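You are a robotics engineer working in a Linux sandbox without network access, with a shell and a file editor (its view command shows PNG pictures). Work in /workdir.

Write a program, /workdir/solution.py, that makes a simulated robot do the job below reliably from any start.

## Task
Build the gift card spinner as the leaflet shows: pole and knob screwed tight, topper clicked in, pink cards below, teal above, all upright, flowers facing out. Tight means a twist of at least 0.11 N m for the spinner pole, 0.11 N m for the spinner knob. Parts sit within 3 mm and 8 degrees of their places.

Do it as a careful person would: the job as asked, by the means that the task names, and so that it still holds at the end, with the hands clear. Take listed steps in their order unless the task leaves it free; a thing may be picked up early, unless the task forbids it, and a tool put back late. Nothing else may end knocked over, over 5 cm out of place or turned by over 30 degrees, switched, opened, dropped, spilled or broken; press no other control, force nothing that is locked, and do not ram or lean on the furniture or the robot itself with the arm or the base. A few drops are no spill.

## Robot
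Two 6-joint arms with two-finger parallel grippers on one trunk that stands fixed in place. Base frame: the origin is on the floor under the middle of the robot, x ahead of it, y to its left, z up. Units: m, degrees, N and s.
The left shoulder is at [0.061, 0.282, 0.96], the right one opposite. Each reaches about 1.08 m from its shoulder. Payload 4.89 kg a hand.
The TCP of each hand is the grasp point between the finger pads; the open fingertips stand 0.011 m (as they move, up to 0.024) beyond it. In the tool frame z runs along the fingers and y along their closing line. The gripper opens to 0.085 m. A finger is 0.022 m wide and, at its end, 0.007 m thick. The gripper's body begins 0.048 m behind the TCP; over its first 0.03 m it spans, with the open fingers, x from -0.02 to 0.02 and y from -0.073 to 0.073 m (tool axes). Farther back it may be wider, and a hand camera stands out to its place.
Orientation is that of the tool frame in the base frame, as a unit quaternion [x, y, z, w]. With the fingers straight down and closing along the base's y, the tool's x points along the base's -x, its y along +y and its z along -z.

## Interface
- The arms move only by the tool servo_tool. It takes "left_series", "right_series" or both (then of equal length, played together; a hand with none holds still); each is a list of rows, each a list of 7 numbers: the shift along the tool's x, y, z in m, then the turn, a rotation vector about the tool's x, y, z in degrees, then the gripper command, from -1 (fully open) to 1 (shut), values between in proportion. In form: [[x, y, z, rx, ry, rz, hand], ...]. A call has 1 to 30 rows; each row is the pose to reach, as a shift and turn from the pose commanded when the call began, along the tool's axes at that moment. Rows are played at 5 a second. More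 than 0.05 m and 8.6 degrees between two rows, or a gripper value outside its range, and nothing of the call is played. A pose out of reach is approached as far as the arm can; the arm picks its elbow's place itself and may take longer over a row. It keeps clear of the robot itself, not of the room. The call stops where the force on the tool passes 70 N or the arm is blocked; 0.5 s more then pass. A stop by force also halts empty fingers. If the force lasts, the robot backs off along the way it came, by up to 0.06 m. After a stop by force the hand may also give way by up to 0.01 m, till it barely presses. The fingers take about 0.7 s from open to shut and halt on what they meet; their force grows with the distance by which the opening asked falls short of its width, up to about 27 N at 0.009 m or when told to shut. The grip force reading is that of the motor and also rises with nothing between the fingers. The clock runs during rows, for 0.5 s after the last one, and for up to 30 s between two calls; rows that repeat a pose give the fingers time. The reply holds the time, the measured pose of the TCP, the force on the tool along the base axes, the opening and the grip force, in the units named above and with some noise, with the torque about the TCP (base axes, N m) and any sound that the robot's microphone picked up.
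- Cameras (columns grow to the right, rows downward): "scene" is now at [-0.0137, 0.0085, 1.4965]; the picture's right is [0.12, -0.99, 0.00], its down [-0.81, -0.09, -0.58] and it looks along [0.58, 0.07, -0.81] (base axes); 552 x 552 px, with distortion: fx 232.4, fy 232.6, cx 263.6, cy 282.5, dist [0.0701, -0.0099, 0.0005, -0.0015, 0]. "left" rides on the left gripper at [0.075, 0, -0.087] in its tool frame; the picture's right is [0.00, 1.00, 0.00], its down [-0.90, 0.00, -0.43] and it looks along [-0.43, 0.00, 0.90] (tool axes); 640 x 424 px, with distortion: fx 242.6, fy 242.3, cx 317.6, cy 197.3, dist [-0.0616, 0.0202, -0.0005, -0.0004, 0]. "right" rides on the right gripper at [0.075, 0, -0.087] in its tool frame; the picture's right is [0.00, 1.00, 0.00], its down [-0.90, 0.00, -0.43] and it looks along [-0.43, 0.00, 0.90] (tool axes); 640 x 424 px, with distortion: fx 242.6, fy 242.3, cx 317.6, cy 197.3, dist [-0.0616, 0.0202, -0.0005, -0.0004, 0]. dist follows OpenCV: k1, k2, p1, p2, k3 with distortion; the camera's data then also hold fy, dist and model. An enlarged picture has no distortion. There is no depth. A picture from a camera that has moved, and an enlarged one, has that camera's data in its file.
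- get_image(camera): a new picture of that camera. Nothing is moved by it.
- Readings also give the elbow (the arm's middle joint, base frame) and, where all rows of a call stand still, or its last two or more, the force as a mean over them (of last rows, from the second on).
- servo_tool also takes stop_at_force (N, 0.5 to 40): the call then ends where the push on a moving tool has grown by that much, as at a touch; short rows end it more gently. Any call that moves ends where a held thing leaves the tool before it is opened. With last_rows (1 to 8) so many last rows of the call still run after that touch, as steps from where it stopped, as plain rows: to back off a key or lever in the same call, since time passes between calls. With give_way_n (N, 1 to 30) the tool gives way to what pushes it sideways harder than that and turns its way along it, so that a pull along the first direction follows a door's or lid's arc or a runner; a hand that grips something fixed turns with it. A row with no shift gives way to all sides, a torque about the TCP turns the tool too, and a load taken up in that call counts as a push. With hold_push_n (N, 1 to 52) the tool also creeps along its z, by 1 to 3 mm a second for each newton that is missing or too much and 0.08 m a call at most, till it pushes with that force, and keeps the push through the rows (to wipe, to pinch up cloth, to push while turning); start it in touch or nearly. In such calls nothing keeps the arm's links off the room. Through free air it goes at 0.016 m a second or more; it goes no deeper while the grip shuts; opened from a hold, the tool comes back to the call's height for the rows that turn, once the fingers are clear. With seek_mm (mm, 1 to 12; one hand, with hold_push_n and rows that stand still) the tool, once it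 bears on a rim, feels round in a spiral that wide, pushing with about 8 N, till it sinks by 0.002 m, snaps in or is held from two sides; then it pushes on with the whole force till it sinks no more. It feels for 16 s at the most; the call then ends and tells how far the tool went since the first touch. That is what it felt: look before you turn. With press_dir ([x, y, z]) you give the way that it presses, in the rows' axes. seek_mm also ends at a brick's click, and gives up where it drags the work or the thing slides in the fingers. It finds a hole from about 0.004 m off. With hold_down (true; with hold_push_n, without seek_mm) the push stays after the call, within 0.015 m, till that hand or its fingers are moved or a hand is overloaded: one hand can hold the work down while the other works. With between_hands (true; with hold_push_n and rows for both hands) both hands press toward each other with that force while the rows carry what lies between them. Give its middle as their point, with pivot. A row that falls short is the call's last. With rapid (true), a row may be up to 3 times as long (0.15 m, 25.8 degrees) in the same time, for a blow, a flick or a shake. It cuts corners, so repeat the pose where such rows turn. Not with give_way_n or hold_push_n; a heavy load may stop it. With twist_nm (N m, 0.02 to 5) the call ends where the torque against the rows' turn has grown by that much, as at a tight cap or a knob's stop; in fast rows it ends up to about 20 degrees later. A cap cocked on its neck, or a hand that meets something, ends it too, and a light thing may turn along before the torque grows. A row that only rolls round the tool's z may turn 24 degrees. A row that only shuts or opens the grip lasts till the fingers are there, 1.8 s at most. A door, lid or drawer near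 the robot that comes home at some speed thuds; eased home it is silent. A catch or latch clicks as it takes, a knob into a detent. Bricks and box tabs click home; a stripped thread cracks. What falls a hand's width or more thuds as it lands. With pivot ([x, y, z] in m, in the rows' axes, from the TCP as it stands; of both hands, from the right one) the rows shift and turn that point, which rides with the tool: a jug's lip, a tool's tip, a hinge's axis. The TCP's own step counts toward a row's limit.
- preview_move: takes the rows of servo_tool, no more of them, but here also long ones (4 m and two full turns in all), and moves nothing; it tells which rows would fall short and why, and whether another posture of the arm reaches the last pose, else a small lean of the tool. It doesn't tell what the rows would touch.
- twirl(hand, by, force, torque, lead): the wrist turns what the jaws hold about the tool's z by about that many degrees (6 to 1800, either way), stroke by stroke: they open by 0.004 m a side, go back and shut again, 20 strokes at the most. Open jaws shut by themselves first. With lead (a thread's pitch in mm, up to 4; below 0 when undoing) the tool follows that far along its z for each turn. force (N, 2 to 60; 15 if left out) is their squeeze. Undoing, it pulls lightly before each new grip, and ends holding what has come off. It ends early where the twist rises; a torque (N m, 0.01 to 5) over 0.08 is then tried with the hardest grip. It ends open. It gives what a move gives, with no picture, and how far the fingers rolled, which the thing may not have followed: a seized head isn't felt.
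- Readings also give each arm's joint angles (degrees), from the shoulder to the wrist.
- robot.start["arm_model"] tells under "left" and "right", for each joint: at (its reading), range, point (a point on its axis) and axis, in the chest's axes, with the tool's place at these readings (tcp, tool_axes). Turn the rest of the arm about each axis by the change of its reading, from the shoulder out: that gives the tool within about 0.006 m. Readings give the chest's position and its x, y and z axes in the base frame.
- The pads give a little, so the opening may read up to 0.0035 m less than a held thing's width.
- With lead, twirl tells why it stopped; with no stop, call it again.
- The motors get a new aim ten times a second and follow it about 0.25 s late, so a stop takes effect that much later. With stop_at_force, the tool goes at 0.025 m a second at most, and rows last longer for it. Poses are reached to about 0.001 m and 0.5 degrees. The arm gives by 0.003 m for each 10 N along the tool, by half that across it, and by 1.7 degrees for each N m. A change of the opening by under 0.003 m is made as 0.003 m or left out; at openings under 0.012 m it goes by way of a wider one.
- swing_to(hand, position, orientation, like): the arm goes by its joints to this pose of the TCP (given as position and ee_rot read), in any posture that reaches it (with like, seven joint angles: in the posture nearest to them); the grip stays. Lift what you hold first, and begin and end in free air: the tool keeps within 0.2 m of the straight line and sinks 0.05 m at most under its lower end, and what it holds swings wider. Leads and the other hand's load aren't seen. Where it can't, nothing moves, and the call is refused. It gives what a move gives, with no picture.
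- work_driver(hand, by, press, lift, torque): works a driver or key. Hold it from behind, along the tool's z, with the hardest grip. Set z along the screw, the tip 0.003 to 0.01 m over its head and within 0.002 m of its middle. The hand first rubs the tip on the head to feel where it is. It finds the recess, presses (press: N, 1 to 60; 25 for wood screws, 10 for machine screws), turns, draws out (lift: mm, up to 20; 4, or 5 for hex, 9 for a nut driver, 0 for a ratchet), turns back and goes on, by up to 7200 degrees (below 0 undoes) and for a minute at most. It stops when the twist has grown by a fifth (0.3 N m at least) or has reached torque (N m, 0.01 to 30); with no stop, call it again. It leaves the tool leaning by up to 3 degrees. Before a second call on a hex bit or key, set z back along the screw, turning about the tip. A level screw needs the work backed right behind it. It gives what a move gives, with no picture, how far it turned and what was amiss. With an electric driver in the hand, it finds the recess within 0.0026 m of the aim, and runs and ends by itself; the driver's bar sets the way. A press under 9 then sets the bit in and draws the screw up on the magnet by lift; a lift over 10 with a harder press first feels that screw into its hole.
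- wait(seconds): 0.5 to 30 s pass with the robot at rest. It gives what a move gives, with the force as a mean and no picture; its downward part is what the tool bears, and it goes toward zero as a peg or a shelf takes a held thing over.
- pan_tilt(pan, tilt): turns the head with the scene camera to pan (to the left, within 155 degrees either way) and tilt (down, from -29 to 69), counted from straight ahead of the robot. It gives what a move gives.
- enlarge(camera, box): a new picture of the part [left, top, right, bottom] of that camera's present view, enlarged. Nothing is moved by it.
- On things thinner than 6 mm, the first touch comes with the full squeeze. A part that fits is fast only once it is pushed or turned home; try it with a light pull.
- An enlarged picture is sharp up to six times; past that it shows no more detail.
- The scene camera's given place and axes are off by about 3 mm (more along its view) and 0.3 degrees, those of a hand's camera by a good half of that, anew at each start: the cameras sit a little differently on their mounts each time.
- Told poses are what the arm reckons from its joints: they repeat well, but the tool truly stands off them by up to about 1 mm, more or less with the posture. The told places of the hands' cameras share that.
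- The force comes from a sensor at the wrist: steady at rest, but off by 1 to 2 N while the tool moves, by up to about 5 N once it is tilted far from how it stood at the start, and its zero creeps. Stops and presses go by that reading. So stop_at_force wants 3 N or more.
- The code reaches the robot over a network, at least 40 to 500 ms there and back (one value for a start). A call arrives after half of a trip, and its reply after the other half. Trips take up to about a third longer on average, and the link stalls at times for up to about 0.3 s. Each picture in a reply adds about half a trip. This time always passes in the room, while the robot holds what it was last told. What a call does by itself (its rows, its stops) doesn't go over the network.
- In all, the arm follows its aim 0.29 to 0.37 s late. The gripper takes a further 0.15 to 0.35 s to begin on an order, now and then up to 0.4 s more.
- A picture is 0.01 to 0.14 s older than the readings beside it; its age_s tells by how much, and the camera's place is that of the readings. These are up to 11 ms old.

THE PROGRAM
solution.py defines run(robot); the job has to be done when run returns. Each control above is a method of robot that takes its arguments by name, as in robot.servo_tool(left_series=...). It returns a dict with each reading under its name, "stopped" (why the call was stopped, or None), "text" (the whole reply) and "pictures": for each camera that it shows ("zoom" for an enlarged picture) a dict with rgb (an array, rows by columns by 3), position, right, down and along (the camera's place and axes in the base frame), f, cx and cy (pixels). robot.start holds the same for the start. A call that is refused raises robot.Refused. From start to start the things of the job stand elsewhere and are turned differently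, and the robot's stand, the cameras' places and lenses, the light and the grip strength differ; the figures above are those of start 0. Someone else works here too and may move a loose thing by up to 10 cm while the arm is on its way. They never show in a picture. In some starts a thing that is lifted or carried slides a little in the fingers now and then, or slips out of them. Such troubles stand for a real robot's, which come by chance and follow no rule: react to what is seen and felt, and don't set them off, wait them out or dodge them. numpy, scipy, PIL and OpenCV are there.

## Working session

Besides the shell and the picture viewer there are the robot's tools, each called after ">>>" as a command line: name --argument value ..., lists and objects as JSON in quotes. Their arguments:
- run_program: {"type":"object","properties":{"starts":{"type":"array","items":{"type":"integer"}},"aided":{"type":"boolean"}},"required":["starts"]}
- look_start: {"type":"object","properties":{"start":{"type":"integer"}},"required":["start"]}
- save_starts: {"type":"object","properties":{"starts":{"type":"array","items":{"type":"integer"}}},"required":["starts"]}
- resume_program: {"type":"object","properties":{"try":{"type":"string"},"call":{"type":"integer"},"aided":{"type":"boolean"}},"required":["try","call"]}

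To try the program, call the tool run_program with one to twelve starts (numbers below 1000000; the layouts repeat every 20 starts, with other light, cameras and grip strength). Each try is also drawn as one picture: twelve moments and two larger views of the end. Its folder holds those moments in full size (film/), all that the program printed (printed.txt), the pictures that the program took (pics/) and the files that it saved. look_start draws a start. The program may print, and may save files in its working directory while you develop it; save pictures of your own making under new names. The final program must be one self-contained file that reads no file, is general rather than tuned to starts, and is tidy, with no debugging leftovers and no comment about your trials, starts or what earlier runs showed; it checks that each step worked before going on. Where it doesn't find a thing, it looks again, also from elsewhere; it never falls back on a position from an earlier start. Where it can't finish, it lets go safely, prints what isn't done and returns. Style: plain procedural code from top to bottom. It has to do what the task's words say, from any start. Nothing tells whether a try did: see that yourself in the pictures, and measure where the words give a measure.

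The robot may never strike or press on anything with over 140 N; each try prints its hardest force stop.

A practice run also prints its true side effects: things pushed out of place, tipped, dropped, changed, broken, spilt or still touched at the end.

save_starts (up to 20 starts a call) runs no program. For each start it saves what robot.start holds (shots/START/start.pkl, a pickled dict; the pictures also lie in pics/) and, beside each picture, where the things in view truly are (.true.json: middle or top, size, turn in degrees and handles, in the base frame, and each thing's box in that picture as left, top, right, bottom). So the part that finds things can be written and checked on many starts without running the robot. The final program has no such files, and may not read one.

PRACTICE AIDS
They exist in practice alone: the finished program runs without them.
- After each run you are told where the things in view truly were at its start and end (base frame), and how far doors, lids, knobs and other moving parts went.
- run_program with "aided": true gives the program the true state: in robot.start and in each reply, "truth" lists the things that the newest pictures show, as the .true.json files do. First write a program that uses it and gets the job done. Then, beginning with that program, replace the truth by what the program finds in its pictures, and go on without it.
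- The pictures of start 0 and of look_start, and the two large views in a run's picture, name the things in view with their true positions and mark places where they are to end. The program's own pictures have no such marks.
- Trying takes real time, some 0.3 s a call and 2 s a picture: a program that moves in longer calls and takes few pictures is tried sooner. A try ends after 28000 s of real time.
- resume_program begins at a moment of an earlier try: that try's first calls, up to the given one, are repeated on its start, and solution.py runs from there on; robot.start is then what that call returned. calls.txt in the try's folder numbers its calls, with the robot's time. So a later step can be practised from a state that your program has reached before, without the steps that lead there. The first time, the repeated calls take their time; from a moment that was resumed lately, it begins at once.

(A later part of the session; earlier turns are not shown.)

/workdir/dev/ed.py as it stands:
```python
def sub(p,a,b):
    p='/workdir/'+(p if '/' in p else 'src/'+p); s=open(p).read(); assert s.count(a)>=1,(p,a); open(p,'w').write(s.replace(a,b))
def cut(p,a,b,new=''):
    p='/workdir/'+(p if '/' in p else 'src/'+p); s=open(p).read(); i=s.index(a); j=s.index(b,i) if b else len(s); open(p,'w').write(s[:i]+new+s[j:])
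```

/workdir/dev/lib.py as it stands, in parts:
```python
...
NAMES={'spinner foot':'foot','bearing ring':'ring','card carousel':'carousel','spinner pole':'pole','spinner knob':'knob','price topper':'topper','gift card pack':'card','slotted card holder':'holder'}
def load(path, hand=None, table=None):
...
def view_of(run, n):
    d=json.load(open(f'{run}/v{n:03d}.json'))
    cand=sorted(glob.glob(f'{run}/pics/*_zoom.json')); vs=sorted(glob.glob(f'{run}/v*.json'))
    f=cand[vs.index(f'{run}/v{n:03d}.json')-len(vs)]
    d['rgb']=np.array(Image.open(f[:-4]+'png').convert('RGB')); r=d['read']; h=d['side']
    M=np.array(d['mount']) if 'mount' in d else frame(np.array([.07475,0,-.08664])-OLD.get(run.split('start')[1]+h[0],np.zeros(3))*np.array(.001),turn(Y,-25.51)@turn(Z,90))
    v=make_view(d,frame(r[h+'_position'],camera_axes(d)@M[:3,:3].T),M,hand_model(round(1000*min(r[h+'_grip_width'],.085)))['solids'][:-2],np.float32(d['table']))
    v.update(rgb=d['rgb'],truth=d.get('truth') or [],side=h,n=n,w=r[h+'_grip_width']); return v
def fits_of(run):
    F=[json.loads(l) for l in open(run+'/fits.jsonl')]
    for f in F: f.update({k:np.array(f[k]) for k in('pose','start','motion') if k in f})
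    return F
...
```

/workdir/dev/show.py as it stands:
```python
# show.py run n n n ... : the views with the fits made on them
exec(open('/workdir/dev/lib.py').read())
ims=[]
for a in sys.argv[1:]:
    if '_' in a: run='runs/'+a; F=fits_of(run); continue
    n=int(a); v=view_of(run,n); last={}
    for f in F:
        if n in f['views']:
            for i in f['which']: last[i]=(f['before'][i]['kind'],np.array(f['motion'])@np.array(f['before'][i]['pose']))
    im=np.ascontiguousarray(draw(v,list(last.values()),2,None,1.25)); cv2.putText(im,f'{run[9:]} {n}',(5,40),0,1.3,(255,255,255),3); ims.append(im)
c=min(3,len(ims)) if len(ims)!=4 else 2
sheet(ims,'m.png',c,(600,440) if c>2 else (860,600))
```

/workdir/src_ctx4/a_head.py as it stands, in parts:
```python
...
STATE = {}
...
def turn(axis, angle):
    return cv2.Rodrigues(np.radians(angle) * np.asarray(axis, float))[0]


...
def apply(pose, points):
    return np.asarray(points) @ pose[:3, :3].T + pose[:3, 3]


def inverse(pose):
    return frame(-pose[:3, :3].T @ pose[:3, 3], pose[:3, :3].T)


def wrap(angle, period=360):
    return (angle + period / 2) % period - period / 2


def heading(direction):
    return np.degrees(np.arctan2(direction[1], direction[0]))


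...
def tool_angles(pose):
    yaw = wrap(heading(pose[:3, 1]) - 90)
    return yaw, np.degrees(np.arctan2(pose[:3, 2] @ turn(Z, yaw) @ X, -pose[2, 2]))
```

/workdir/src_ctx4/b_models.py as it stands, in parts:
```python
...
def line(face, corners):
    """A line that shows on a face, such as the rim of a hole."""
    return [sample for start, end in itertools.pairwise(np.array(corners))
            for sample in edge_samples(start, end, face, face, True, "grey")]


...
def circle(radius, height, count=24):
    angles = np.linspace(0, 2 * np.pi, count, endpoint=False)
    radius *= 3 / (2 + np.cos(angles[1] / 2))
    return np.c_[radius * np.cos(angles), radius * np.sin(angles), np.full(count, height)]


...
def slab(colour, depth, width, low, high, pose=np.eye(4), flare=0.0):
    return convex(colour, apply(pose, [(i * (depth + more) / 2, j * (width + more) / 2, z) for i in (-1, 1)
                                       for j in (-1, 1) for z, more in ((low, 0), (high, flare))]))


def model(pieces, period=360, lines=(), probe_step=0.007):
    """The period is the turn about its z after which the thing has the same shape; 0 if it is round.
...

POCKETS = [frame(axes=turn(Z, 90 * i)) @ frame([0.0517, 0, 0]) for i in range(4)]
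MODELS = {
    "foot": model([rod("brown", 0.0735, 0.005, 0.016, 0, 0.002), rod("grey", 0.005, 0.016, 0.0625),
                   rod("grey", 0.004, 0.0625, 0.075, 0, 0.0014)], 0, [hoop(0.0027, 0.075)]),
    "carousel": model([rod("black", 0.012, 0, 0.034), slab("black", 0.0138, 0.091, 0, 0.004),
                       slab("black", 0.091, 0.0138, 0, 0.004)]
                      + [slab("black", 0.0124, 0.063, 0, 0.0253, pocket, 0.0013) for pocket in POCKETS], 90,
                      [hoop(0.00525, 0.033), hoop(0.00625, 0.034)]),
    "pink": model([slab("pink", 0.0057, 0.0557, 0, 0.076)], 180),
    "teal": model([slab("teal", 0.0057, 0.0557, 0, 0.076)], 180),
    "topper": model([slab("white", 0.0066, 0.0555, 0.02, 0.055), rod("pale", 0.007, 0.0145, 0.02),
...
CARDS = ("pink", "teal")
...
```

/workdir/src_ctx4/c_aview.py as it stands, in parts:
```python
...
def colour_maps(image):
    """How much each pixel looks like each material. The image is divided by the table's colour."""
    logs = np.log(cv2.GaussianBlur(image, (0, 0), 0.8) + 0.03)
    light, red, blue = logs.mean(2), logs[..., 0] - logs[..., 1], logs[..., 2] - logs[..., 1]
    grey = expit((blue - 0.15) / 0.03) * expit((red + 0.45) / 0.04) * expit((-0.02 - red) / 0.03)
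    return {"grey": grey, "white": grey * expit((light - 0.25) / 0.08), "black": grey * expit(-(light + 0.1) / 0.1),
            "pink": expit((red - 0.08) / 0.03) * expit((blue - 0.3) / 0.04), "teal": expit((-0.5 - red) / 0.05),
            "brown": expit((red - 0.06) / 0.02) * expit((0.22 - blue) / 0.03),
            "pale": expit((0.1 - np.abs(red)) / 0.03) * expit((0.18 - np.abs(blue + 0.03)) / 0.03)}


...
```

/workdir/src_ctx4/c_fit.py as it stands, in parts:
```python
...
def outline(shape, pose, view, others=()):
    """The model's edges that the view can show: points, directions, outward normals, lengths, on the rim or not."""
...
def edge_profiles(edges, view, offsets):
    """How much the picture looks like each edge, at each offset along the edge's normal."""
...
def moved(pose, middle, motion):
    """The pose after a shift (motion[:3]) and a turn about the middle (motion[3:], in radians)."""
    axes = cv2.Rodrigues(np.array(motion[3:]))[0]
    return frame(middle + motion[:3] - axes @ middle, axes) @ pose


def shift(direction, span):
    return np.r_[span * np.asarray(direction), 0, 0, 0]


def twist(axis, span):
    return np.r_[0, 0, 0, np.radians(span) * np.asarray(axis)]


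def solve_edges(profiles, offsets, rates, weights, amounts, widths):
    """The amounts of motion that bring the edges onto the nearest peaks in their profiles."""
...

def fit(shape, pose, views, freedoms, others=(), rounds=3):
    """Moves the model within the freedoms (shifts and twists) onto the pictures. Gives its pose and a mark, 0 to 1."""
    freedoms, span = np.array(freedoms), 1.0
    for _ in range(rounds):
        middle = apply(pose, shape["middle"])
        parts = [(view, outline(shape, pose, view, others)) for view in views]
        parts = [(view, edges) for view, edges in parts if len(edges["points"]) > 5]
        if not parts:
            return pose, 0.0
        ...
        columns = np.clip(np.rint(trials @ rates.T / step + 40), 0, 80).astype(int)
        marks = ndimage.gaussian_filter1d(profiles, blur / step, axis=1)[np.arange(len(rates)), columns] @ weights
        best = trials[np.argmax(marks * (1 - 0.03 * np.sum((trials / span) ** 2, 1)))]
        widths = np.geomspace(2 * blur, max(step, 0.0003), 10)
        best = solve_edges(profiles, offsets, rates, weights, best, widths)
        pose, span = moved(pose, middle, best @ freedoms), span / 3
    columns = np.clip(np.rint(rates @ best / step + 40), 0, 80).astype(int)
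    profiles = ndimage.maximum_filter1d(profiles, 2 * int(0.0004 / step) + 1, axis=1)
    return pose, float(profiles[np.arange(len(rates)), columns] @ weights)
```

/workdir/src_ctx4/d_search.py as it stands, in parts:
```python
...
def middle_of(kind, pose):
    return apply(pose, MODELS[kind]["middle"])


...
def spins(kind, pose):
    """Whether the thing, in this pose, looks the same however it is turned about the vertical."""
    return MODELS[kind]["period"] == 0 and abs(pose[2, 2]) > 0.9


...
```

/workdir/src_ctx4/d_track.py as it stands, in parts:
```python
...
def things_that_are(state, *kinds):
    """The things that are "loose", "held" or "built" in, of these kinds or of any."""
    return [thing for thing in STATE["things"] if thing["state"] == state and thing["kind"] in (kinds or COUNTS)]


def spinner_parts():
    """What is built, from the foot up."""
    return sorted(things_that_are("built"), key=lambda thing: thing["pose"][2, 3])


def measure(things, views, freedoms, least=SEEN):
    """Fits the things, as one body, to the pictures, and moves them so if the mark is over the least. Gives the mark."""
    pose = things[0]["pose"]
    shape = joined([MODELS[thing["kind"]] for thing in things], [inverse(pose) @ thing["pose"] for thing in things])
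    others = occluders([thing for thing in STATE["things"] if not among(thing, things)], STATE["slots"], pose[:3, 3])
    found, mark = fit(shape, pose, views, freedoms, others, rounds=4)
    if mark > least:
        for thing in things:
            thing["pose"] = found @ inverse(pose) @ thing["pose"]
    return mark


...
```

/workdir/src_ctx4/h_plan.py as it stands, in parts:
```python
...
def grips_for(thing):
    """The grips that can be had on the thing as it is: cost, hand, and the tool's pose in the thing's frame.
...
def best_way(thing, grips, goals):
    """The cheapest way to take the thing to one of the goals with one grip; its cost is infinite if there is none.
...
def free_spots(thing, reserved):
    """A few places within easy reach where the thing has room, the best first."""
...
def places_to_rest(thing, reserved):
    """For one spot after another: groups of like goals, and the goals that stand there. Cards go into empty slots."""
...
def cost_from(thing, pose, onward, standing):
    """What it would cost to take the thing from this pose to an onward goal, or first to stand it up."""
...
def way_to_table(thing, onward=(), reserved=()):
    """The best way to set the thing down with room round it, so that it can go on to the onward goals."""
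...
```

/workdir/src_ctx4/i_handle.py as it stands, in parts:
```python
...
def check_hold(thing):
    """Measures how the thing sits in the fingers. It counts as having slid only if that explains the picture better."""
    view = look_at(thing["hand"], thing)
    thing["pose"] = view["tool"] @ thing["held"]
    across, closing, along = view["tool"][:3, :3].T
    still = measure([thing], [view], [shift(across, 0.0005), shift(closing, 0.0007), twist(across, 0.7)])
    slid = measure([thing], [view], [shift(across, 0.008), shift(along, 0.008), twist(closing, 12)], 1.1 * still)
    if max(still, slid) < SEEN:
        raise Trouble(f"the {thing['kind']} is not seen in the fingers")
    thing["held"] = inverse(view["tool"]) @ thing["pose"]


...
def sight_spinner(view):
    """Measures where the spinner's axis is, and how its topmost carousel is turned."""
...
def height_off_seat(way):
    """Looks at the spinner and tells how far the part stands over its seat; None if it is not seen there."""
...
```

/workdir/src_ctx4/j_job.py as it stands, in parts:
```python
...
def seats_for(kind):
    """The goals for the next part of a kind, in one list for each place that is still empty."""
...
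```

View /workdir/m.png

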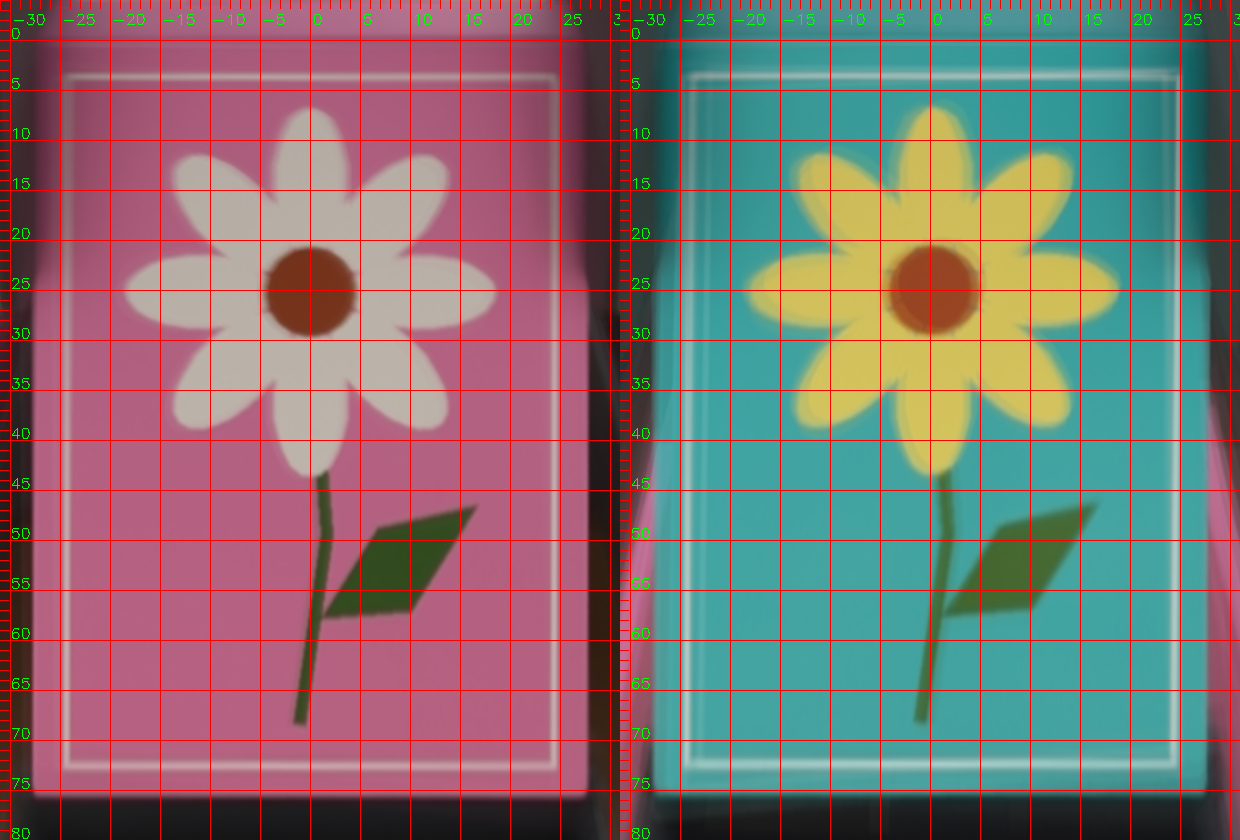

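```bash
cd /workdir && cat dev/ed.py && cat > /tmp/e.py <<'EOF'
exec(open('/workdir/dev/ed.py').read())
cut('src/c_fit.py','def fit(shape','    return pose, float(profiles[np.arange(len(rates)), columns] @ weights)\n','''def fit_round(shape, pose, views, freedoms, others, count):
    """The best few poses within the freedoms at which the model's edges lie on the pictures', each with its mark."""
    middle = apply(pose, shape["middle"])
    parts = [(view, outline(shape, pose, view, others)) for view in views]
    parts = [(view, edges) for view, edges in parts if len(edges["points"]) > 5]
    if not parts:
        return [(pose, 0.0)]
    rates = np.vstack([np.c_[edges["out"], np.cross(edges["points"] - middle, edges["out"])] @ freedoms.T
                       for _, edges in parts])
    weights = np.concatenate([edges["length"] for _, edges in parts])
    weights /= weights.sum()
    offsets = np.linspace(-1, 1, 81) * (np.linalg.norm(rates, axis=1).max() + 0.002)
    step = offsets[1] - offsets[0]
    profiles = np.vstack([edge_profiles(edges, view, offsets) for view, edges in parts])

    def mark(table, amounts):
        return table[np.arange(len(rates)), np.clip(np.rint(amounts @ rates.T / step + 40), 0, 80).astype(int)] @ weights

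    ticks = np.linspace(-1, 1, {1: 41, 2: 31, 3: 13, 4: 9}[len(freedoms)])
    trials = np.stack(np.meshgrid(*[ticks] * len(freedoms)), -1)
    blur = max(0.3 * (ticks[1] - ticks[0]) * np.linalg.norm(rates, axis=1).mean(), step)
    marks = mark(ndimage.gaussian_filter1d(profiles, blur / step, axis=1), trials) * (1 - 0.03 * np.sum(trials ** 2, -1))
    peaks = marks == ndimage.maximum_filter(marks, 3)
    solutions = [solve_edges(profiles, offsets, rates, weights, trial, np.geomspace(2 * blur, max(step, 0.0003), 10))
                 for trial in trials[peaks][np.argsort(-marks[peaks])[:count]]]
    profiles = ndimage.maximum_filter1d(profiles, 2 * int(0.0004 / step) + 1, axis=1)
    return [(moved(pose, middle, amounts @ freedoms), float(mark(profiles, amounts))) for amounts in solutions]


def fit(shape, pose, views, freedoms, others=(), rounds=3, rivals=1):
    """Moves the model within the freedoms (shifts and twists) onto the pictures. Gives its pose and a mark, 0 to 1."""
    results = [(pose, 0.0)]
    for i in range(rounds):
        results = [result for pose, _ in results
                   for result in fit_round(shape, pose, views, np.array(freedoms) / 3 ** i, others, 1 if i else rivals)]
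        results = sorted(results, key=lambda result: -result[1])[:rivals if i < 2 else 1]
    return results[0]
''')
sub('src/d_track.py','others, rounds=4)','others, rounds=4, rivals=3)')
sub('src/b_models.py','POCKETS = [','''def flower():
    """The lines of the flower on a card's face."""
    petal = np.array([(0, 3.4, 8.5), (0, 3.7, 12), (0, 2.8, 15.5), (0, 1.3, 17.8), (0, 0, 18.5)]) / 1000
    shapes = [petal * [1, side, 1] @ turn(X, angle) for angle in range(0, 360, 45) for side in (1, -1)]
    return [line(X, corners + [0.003, 0, 0.051]) for corners in shapes + [circle(0.0045, 0, 12)[np.arange(-1, 12), ::-1]]]


POCKETS = [''')
sub('src/b_models.py','''0, 0.076)], 180),
    "teal": model([slab("teal", 0.0057, 0.0557, 0, 0.076)], 180),''','''0, 0.076)], 180, flower()),
    "teal": model([slab("teal", 0.0057, 0.0557, 0, 0.076)], 180, flower()),''')
sub('src/c_aview.py','expit((red - 0.08) / 0.03) * expit((blue - 0.3) / 0.04)','expit(red / 0.03) * expit((blue - 0.3) / 0.04)')
sub('src/i_handle.py','''    still = measure([thing], [view], [shift(across, 0.0005), shift(closing, 0.0007), twist(across, 0.7)])
    slid = measure([thing], [view], [shift(across, 0.008), shift(along, 0.008), twist(closing, 12)], 1.1 * still)
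''','''    spin = [twist(thing["pose"][:3, 2], 7)] if MODELS[thing["kind"]]["period"] else []
    still = measure([thing], [view], [shift(across, 0.0005), shift(closing, 0.0007), twist(across, 0.7)] + spin)
    slid = measure([thing], [view], [shift(across, 0.008), shift(along, 0.008), twist(closing, 12)] + spin, 1.1 * still)
''')
EOF
python /tmp/e.py; tail -c 300 src/c_fit.py
cat > dev/replay.py <<'EOF'
# replay.py mode kinds run... : re-runs the recorded close measurements with the present code; prints those that miss the truth
exec(open('/workdir/dev/lib.py').read())
mode,kinds=sys.argv[1],sys.argv[2].split(','); V=int(__import__('os').environ.get('V',0))
def truth_err(v,t):
    k=t['kind']; P=t['pose']; tr=[x for x in v['truth'] if NAMES.get(x['name'])==('card' if k in CARDS else k)]
    if not tr: return None
    mid=middle_of(k,P); x=min(tr,key=lambda x:np.linalg.norm(x['centre']-mid)); e=np.array(x['centre'])-mid; e[2]+={'foot':.003}.get(k,0)
    dy=wrap(x['yaw']-heading(P[:3,1] if k in CARDS or k=='topper' else P[:3,0]),MODELS[k]['period'] or 180) if not spins(k,P) else 0
    return 1000*e,dy,x['tilt']-np.degrees(np.arccos(min(1,P[2,2]))) if k!='knob' else 0
R=[]; t0=time.time()
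for run in sys.argv[3:]:
    run='runs/'+run; seen=set()
    for f in fits_of(run):
        b=f['before'][f['first']]; n=f['views'][0]; fr=np.array(f['freedoms'])
        if n in seen or len(f['views'])>1: continue
        seen.add(n)
        m={'held':'held','built':'built'}.get(b['state']) or ('seat' if b['pose'][2][3]>.755 and b['kind'] not in('knob',) or b['pose'][2][3]>.8 else 'loose')
        if m!=mode or (b['kind'] not in kinds and kinds!=['all']): continue
        v=view_of(run,n)
        STATE.update(things=[dict(x,pose=np.array(x['pose'])) for x in f['before']],slots=[np.array(s) for s in f['slots']]); t=STATE['things'][f['first']]
        look_at=lambda *a:v; marks=[]
        _m=measure
        def measure(*a,**k): r=_m(*a,**k); marks.append(round(r,2)); return r
        try:
            if m=='held': t.update(hand=v['side'],held=inverse(v['tool'])@t['pose']); check_hold(t)
            elif m=='loose': measure([t],[v],list(fr))
            elif m=='built':
                C=[x for x in STATE['things'] if x['state']=='built' and x['kind']=='carousel']
                for x in STATE['things']:
                    if x['state']=='built' and x['kind'] in CARDS: x['host']=min(C,key=lambda c:abs(c['pose'][2,3]-x['pose'][2,3]))
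                sight_spinner(v); t=(spinner_parts()[:1]+sorted(C,key=lambda c:c['pose'][2,3]))[-1]
            elif m=='seat':
                _s=sight_spinner; sight_spinner=lambda v:None
                try: marks.append(height_off_seat(dict(thing=t,hand=v['side'],host={'pose':t['pose']},seat=np.eye(4))))
                finally: sight_spinner=_s
        except Trouble as e: marks.append(str(e))
        measure=_m
        r=truth_err(v,t)
        if r is None: continue
        e,dy,dt=r; R.append([np.linalg.norm(e[:2]),abs(e[2]),abs(dy),max(x for x in marks if isinstance(x,float))])
        if V or np.linalg.norm(e[:2])>2 or abs(e[2])>2 or abs(dy)>1.8 or abs(dt)>2 or R[-1][3]<.36: print(run[5:],n,t['kind'],np.round(e,1),'dyaw %.1f dtilt %.1f'%(dy,dt),marks,flush=True)
R=np.array(R); print(len(R),'median xy,z,yaw,mark',np.median(R,0),'90%',np.percentile(R,90,axis=0),'10% mark',np.percentile(R[:,3],10),'%.2f s each'%((time.time()-t0)/len(R)))
EOF
export OMP_NUM_THREADS=1 OPENBLAS_NUM_THREADS=1; RS=$(cd runs; ls -d 014_*); (python dev/replay.py loose pink,teal $RS > /tmp/a.txt 2>&1 &  python dev/replay.py held all $RS > /tmp/b.txt 2>&1; wait); cat /tmp/a.txt /tmp/b.txt
```

```text
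def sub(p,a,b):
    p='/workdir/'+(p if '/' in p else 'src/'+p); s=open(p).read(); assert s.count(a)>=1,(p,a); open(p,'w').write(s.replace(a,b))
def cut(p,a,b,new=''):
    p='/workdir/'+(p if '/' in p else 'src/'+p); s=open(p).read(); i=s.index(a); j=s.index(b,i) if b else len(s); open(p,'w').write(s[:i]+new+s[j:])
         for result in fit_round(shape, pose, views, np.array(freedoms) / 3 ** i, others, 1 if i else rivals)]
        results = sorted(results, key=lambda result: -result[1])[:rivals if i < 2 else 1]
    return results[0]
    return pose, float(profiles[np.arange(len(rates)), columns] @ weights)


014_start0 359 teal [-1.2  0.2 -8. ] dyaw -0.2 dtilt 0.0 [0.36]
014_start0 362 teal [-0.6  1.  -8. ] dyaw -6.2 dtilt 0.0 [0.31]
014_start0 368 teal [ 5.4  0.6 -8. ] dyaw 0.2 dtilt 0.0 [0.33]
014_start0 371 teal [ 5.4  0.6 -8. ] dyaw 0.1 dtilt 0.0 [0.28]
014_start0 431 teal [ 4.8 -0.5 -8. ] dyaw 0.4 dtilt 0.0 [0.33]
014_start0 434 teal [-0.5 -1.5 -8. ] dyaw 4.7 dtilt 0.0 [0.34]
014_start4 220 pink [ 1.9  3.2 -8. ] dyaw 0.3 dtilt 0.0 [0.51]
014_start4 223 pink [ 0.7 -1.3 -8. ] dyaw 0.4 dtilt 0.0 [0.41]
115 median xy,z,yaw,mark [0.7605 0.     0.3404 0.66  ] 90% [1.2675 0.     0.6684 0.67  ] 10% mark 0.584 0.10 s each
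014_start0 376 teal [-2.1  2.   2.8] dyaw 0.2 dtilt -0.4 [0.24, 0.61]
014_start0 379 teal [-0.1 -2.3 -3.1] dyaw 0.7 dtilt 1.6 [0.51, 0.51]
014_start3 429 topper [-1.3  0.1 -0.7] dyaw 5.4 dtilt 0.4 [0.33, 0.32]
014_start3 455 topper [-9.8 -3.1 13.3] dyaw -1.1 dtilt -7.9 [0.36, 0.45]
014_start4 46 foot [-0.2 -0.2  2.2] dyaw 0.0 dtilt -0.8 [0.47, 0.61]
014_start4 278 pink [-2.4 -1.7  3.5] dyaw -0.3 dtilt 0.8 [0.58, 0.59]
014_start4 298 carousel [ 0.4  0.6 -1.2] dyaw 1.6 dtilt -3.7 [0.41, 0.46]
014_start7 356 topper [-0.9 -1.1 -1.1] dyaw 2.6 dtilt 0.8 [0.36, 0.36]
014_start7 379 topper [-8.  -4.7 13.1] dyaw 1.7 dtilt -8.4 [0.31, 0.37]
014_start8 339 topper [-0.7  0.1 -0.5] dyaw 5.7 dtilt -1.1 [0.31, 0.32]
014_start8 372 topper [ 0.9  0.9 -0.8] dyaw -2.4 dtilt -3.5 [0.36, 0.51]
014_start9 370 topper [-8.2 -4.3 13.2] dyaw 2.6 dtilt -7.7 [0.38, 0.5]
112 median xy,z,yaw,mark [0.7696 0.311  0.1766 0.635 ] 90% [1.4176 1.2365 0.7063 0.69  ] 10% mark 0.511 0.26 s each
```

```bash
cd /workdir && python - <<'EOF'
exec(open('/workdir/dev/ed.py').read())
sub('src/c_fit.py','''    return results[0]
    return pose, float(profiles[np.arange(len(rates)), columns] @ weights)
''','''    return results[0]
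''')
EOF
grep "fit .* knob" runs/014_start7/log.txt | cut -c1-170; python dev/show.py 014_start7 348 356 372 379 $(grep "fit held knob" runs/014_start7/log.txt | sed 's/.* v\([0-9]*\) .*/\1/' | uniq | head -2)
```

```text
[221 585s]   fit loose knob v221 (0.5407 -0.0077 0.7540 x46.3 t90.0/46) d [0.9 1.3 0.0] 0.1deg mark 0.73 true[-1.1 -0.3 0.0] t90
[228 609s]   fit loose knob v228 (0.5648 0.0174 0.7540 x-133.8 t90.0/-134) d [-0.7 -0.9 0.0] 0.1deg mark 0.64 true[-0.4 0.6 0.0] t90
[231 614s]   fit loose knob v231 (0.5647 0.0174 0.7540 x-133.7 t90.0/-134) d [-0.2 0.0 0.0] 0.1deg mark 0.67 true[-0.2 0.6 0.0] t90
[237 630s]   fit held knob v237 (0.5850 0.1137 0.7698 x150.0 t0.3/17) d [-0.1 0.0 -0.0] 0.0deg mark 0.54 true[-0.1 0.3 0.2] t0
[237 630s]   fit held knob v237 (0.5849 0.1137 0.7697 x150.0 t1.1/-19) d [0.2 0.0 0.0] 0.9deg mark 0.54! true[-0.2 0.4 0.3] t0
[244 643s]   fit loose knob v244 (0.5856 0.1143 0.7400 x150.0 t0.0/0) d [0.6 0.3 0.0] 0.0deg mark 0.70 true[-0.6 -0.3 0.0] t0
[247 649s]   fit loose knob v247 (0.5854 0.1142 0.7400 x150.0 t0.0/0) d [-0.2 -0.1 0.0] 0.0deg mark 0.60 true[-0.4 -0.2 0.0] t0
[252 658s]   fit held knob v252 (0.6854 -0.0210 0.9437 x150.0 t0.6/-141) d [-0.1 -0.1 -0.0] 0.5deg mark 0.56 true[-0.3 0.1 0.3] t0
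[252 658s]   fit held knob v252 (0.6850 -0.0208 0.9453 x150.0 t3.1/161) d [0.4 0.0 -1.6] 2.8deg mark 0.57! true[0.9 -0.5 -1.3] t0
[262 834s]   fit loose knob v262 (0.6847 -0.0223 0.9181 x150.0 t0.0/0) d [0.0 0.0 0.1] 0.0deg mark 0.72 true[0.3 0.3 -0.1] t0
[262 834s]   fit loose knob v262 (0.6847 -0.0223 0.9181 x150.0 t0.0/0) d [0.0 0.0 0.0] 0.0deg mark 0.71! true[0.3 0.3 -0.1] t0
```

View /workdir/m.png

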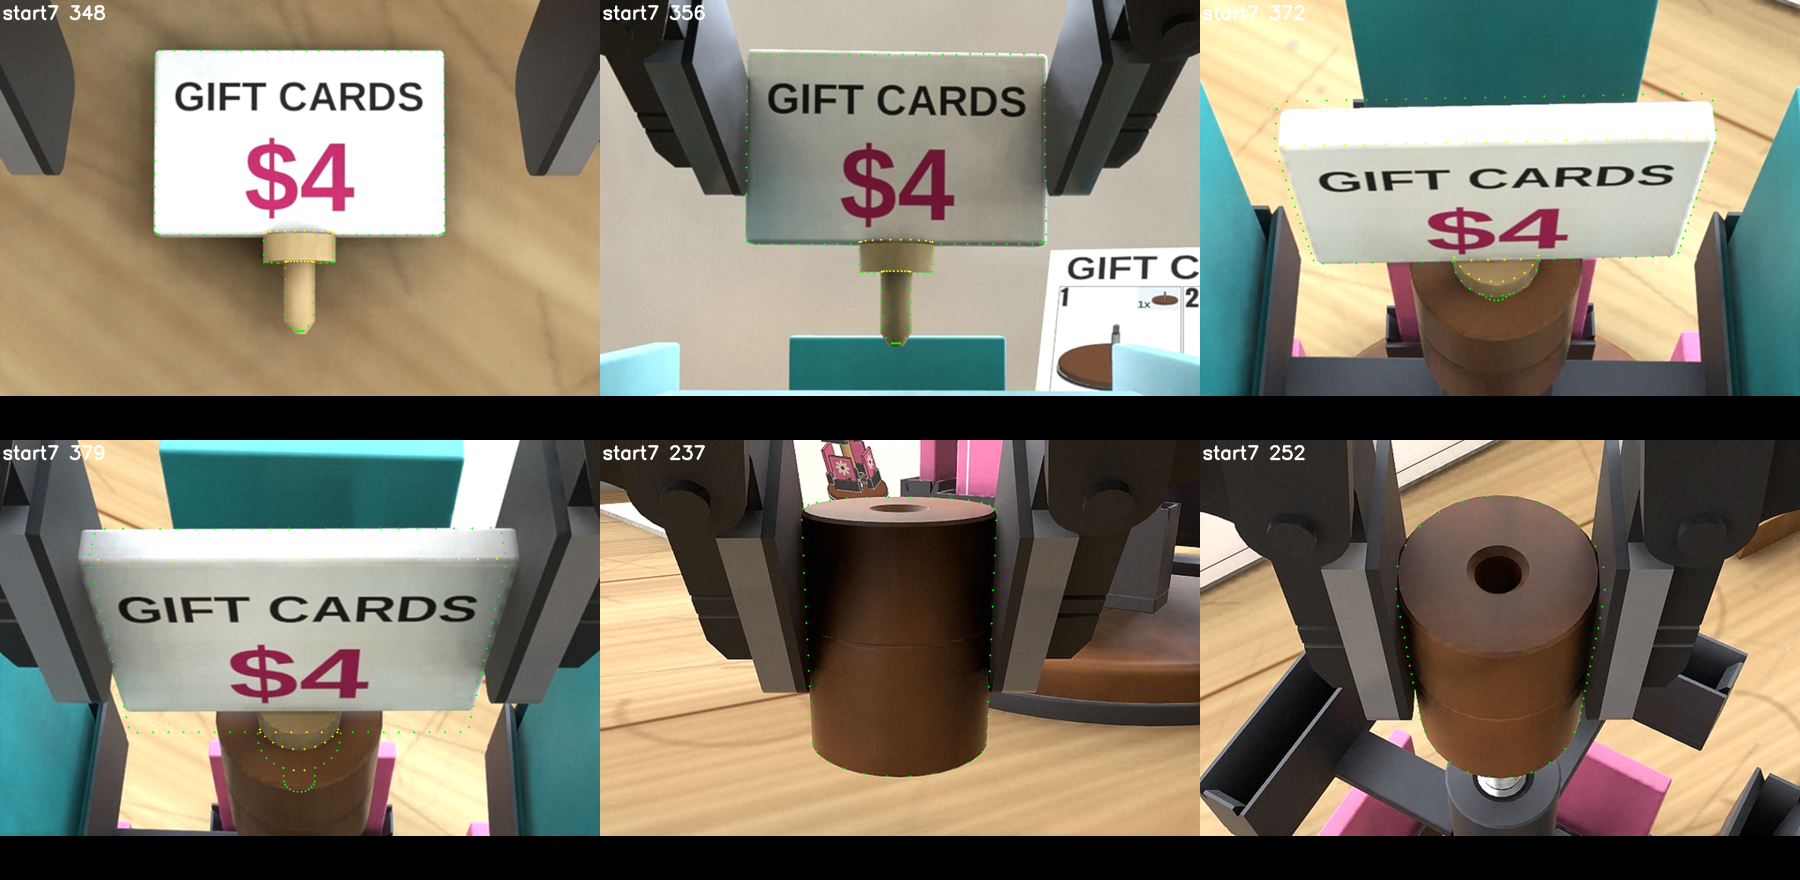

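```bash
cd /workdir && cat > /tmp/t.py <<'EOF'
exec(open('/workdir/dev/lib.py').read())
run='runs/014_start4'; f=[f for f in fits_of(run) if f['views']==[298]][0]; v=view_of(run,298); P=np.array(f['before'][f['first']]['pose'])
a,c,l=v['tool'][:3,:3].T
print([x for x in v['truth'] if 'carousel' in x['name']], P[:3,3], heading(P[:3,0]))
Q=moved(P,P[:3,3],shift(a,-.0011)+shift(l,.0021)+twist(Z,5))
for fr in ([shift(a,.001),shift(c,.001),shift(l,.001),twist(Z,1)],[shift(a,.002),twist(c,3),shift(l,.002),twist(Z,1)],[shift(c,.002),twist(a,3),shift(l,.002),twist(Z,1)]):
    q,m=fit(MODELS['carousel'],Q,[v],fr,rounds=4,rivals=3); d=inverse(P)@q; print(m,1000*v['tool'][:3,:3].T@(q-P)[:3,3],v['tool'][:3,:3].T@Rotation.from_matrix(q[:3,:3]@P[:3,:3].T).as_rotvec(degrees=True))
import pickle
def restore(run,n):
    STATE.clear(); STATE.update(pickle.load(open(f'runs/{run}/s{n:03d}.pkl','rb')))
restore('014_start1',256)
t=things_that_are('loose','pink')[0]; print(t['pose'],len(grips_for(t)),[(np.round(s[:2,3],3).tolist(),round(heading(s[:3,0]))) for s in STATE['slots']])
for x in things_that_are('loose'): print(x['kind'],middle_of(x['kind'],x['pose']))
restore('014_start5',235)
t=things_that_are('loose','knob')[0]; G=grips_for(t); print(t['pose'],len(G),[(round(c,1),h,np.round(tool_angles(t['pose']@g)).tolist()) for c,h,g in G]); print(free_spots(t,[]))
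for x in STATE['things']: print(x['kind'],x['state'],middle_of(x['kind'],x['pose']))
EOF
python /tmp/t.py; grep "search pink" runs/014_start1/log.txt | cut -c1-400
```

```text
[{'name': 'card carousel', 'centre': [0.699, -0.058, 0.785], 'size': [0.118, 0.118, 0.034], 'yaw': -65.0, 'tilt': 0, 'foot_top_z': [0.768, 0.802]}, {'name': 'card carousel', 'centre': [0.7, -0.056, 0.957], 'size': [0.118, 0.118, 0.034], 'yaw': 120.0, 'tilt': 0, 'foot_top_z': [0.94, 0.974]}] [ 0.6992 -0.057   0.9421] 24.689141315323482
0.5966761046636069 [-1.3368  0.1694  3.0108] [ 0.0244 -0.0075 -5.0876]
0.5941243499970185 [-1.2679  0.0001  2.8912] [ 0.0174  0.1363 -4.917 ]
0.6028450384158391 [-1.0999  0.1935  2.8452] [-0.3036 -0.0218 -5.1524]
[[-0.2524  0.9676  0.      0.6234]
 [-0.9676 -0.2524  0.      0.4932]
 [ 0.      0.      1.      0.748 ]
 [ 0.      0.      0.      1.    ]] 0 [([0.809, -0.215], -146), ([0.771, -0.239], -146), ([0.71, 0.497], -163), ([0.622, 0.47], -163), ([0.732, -0.265], -146), ([0.666, 0.484], -162), ([0.753, 0.51], -163), ([0.847, -0.189], -146), ([0.623, 0.493], -105)]
teal [ 0.7321 -0.2651  0.786 ]
teal [0.6661 0.4835 0.786 ]
teal [0.7534 0.5097 0.786 ]
teal [ 0.8471 -0.1894  0.786 ]
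topper [ 0.5932 -0.0651  0.7456]
block [ 0.8293 -0.1038  0.751 ]
knob [0.6598 0.1987 0.754 ]
carousel [0.591  0.1024 0.757 ]
pink [0.6234 0.4931 0.786 ]
[[-0.      0.0569 -0.9984  0.6541]
 [ 0.      0.9984  0.0569 -0.2178]
 [ 1.     -0.     -0.      0.754 ]
 [ 0.      0.      0.      1.    ]] 25 [(np.float64(6.5), 'right', [-3.0, -60.0]), (np.float64(5.4), 'right', [-3.0, -50.0]), (np.float64(4.5), 'right', [-3.0, -40.0]), (np.float64(4.0), 'right', [-3.0, -30.0]), (np.float64(3.1), 'right', [-3.0, -20.0]), (np.float64(5.3), 'left', [-3.0, -10.0]), (np.float64(4.6), 'right', [-3.0, -10.0]), (np.float64(13.3), 'right', [-18.0, -60.0]), (np.float64(12.2), 'right', [-18.0, -50.0]), (np.float64(11.6), 'right', [-18.0, -40.0]), (np.float64(10.8), 'right', [-18.0, -30.0]), (np.float64(14.0), 'right', [12.0, -60.0]), (np.float64(12.6), 'right', [12.0, -50.0]), (np.float64(11.5), 'right', [12.0, -40.0]), (np.float64(11.7), 'right', [12.0, -30.0]), (np.float64(15.3), 'left', [12.0, -20.0]), (np.float64(14.3), 'right', [12.0, -20.0]), (np.float64(5.8), 'left', [177.0, 10.0]), (np.float64(13.3), 'left', [162.0, 0.0]), (np.float64(11.3), 'left', [162.0, 10.0]), (np.float64(10.4), 'right', [162.0, 10.0]), (np.float64(10.6), 'right', [162.0, 20.0]), (np.float64(11.6), 'right', [162.0, 30.0]), (np.float64(13.4), 'right', [162.0, 40.0]), (np.float64(15.7), 'left', [-168.0, 20.0])]
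[array([ 0.657, -0.264]), array([ 0.594, -0.282]), array([ 0.657, -0.327]), array([ 0.711, -0.21 ]), array([ 0.738, -0.12 ]), array([ 0.603, -0.354]), array([0.675, 0.024]), array([0.621, 0.051])]
foot built [ 0.5755 -0.115   0.78  ]
carousel built [ 0.5755 -0.115   0.785 ]
carousel built [ 0.5755 -0.115   0.9   ]
pink built [ 0.6017 -0.1597  0.81  ]
pink built [ 0.6201 -0.0888  0.81  ]
pink built [ 0.5492 -0.0704  0.81  ]
pink built [ 0.5308 -0.1413  0.81  ]
teal loose [0.6899 0.3354 0.786 ]
teal loose [ 0.6748 -0.4914  0.786 ]
teal loose [0.6103 0.2884 0.786 ]
teal loose [ 0.7961 -0.4272  0.786 ]
topper loose [ 0.8353 -0.1981  0.7456]
ring built [ 0.5755 -0.115   0.762 ]
pole built [ 0.5755 -0.115   0.8665]
block loose [ 0.7811 -0.3049  0.751 ]
knob loose [ 0.6361 -0.2168  0.754 ]
[36 71s]   search pink [14, 16, 18, 21, 23, 27, 29, 31, 34, 36] [([0.809, -0.215, 0.786], 0.67, '0'), ([0.771, -0.239, 0.786], 0.61, '2'), ([0.71, 0.497, 0.786], 0.59, '0'), ([0.622, 0.47, 0.786], 0.58, '1'), ([1.048, -0.741, 0.786], 0.28, '571')]
[125 275s]   search pink [103, 105, 107, 110, 112, 116, 118, 120, 123, 125] [([0.623, 0.493, 0.786], 0.36, '23'), ([0.602, 0.494, 0.743], 0.35, '53'), ([1.047, -0.742, 0.786], 0.27, '571'), ([0.978, 0.248, 0.786], 0.22, '345'), ([0.71, 0.462, 0.786], 0.15, '35')]
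```

```bash
cd /workdir && cat >> dev/lib.py <<'EOF'
import pickle
def restore(run,n):
    STATE.clear(); STATE.update(pickle.load(open(f'/workdir/runs/{run}/s{n:03d}.pkl','rb')))
EOF
cat > /tmp/t.py <<'EOF'
exec(open('/workdir/dev/lib.py').read())
restore('014_start5',235)
t=things_that_are('loose','knob')[0]; G=grips_for(t)
for groups,standing in places_to_rest(t,[]):
    print([round(best_way(t,G,g)['cost'],1) for g in groups])
    w=best_way(t,G,groups[0])
    if w['cost']<np.inf: print(cost_from(t,w['seat'],sum(seats_for('knob'),[]),standing))
try: print(way_to_table(t,sum(seats_for('knob'),[]))['cost'])
except Trouble as e: print(e)
EOF
python /tmp/t.py; tail -25 runs/014_start5/log.txt | head -14 | cut -c1-200
```

```text
[inf, inf, inf, inf, inf, inf, inf, inf, inf, inf, inf, inf, inf]
[inf, inf, inf, inf, inf, inf, inf, inf, inf, inf, inf, inf, inf]
[inf, inf, inf, inf, inf, inf, inf, inf, inf, inf, inf, inf, inf]
[inf, inf, inf, inf, inf, inf, inf, inf, inf, inf, inf, inf, inf]
[inf, inf, inf, inf, inf, inf, inf, inf, inf, inf, inf, inf, inf]
[inf, inf, inf, inf, inf, inf, inf, inf, inf, inf, inf, inf, inf]
[inf, inf, inf, inf, inf, inf, inf, inf, inf, inf, inf, inf, inf]
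[inf, inf, inf, inf, inf, inf, inf, inf, inf, inf, inf, inf, inf]
no hand can take the knob anywhere
  File "solution.py", line 1337, in add_part
    return carry(way_to_table(max(zip(things, grips), key=lambda pair: len(pair[1]))[0], sum(places, [])))
                 ~~~~~~~~~~~~^^^^^^^^^^^^^^^^^^^^^^^^^^^^^^^^^^^^^^^^^^^^^^^^^^^^^^^^^^^^^^^^^^^^^^^^^^^^
  File "solution.py", line 1093, in way_to_table
    raise Trouble(f"no hand can take the {thing['kind']} anywhere")
<run_path>.Trouble: no hand can take the knob anywhere

During handling of the above exception, another exception occurred:

Traceback (most recent call last):
  File "solution.py", line 1477, in run
    try: _run(robot)
         ~~~~^^^^^^^
  File "solution.py", line 1373, in run
```

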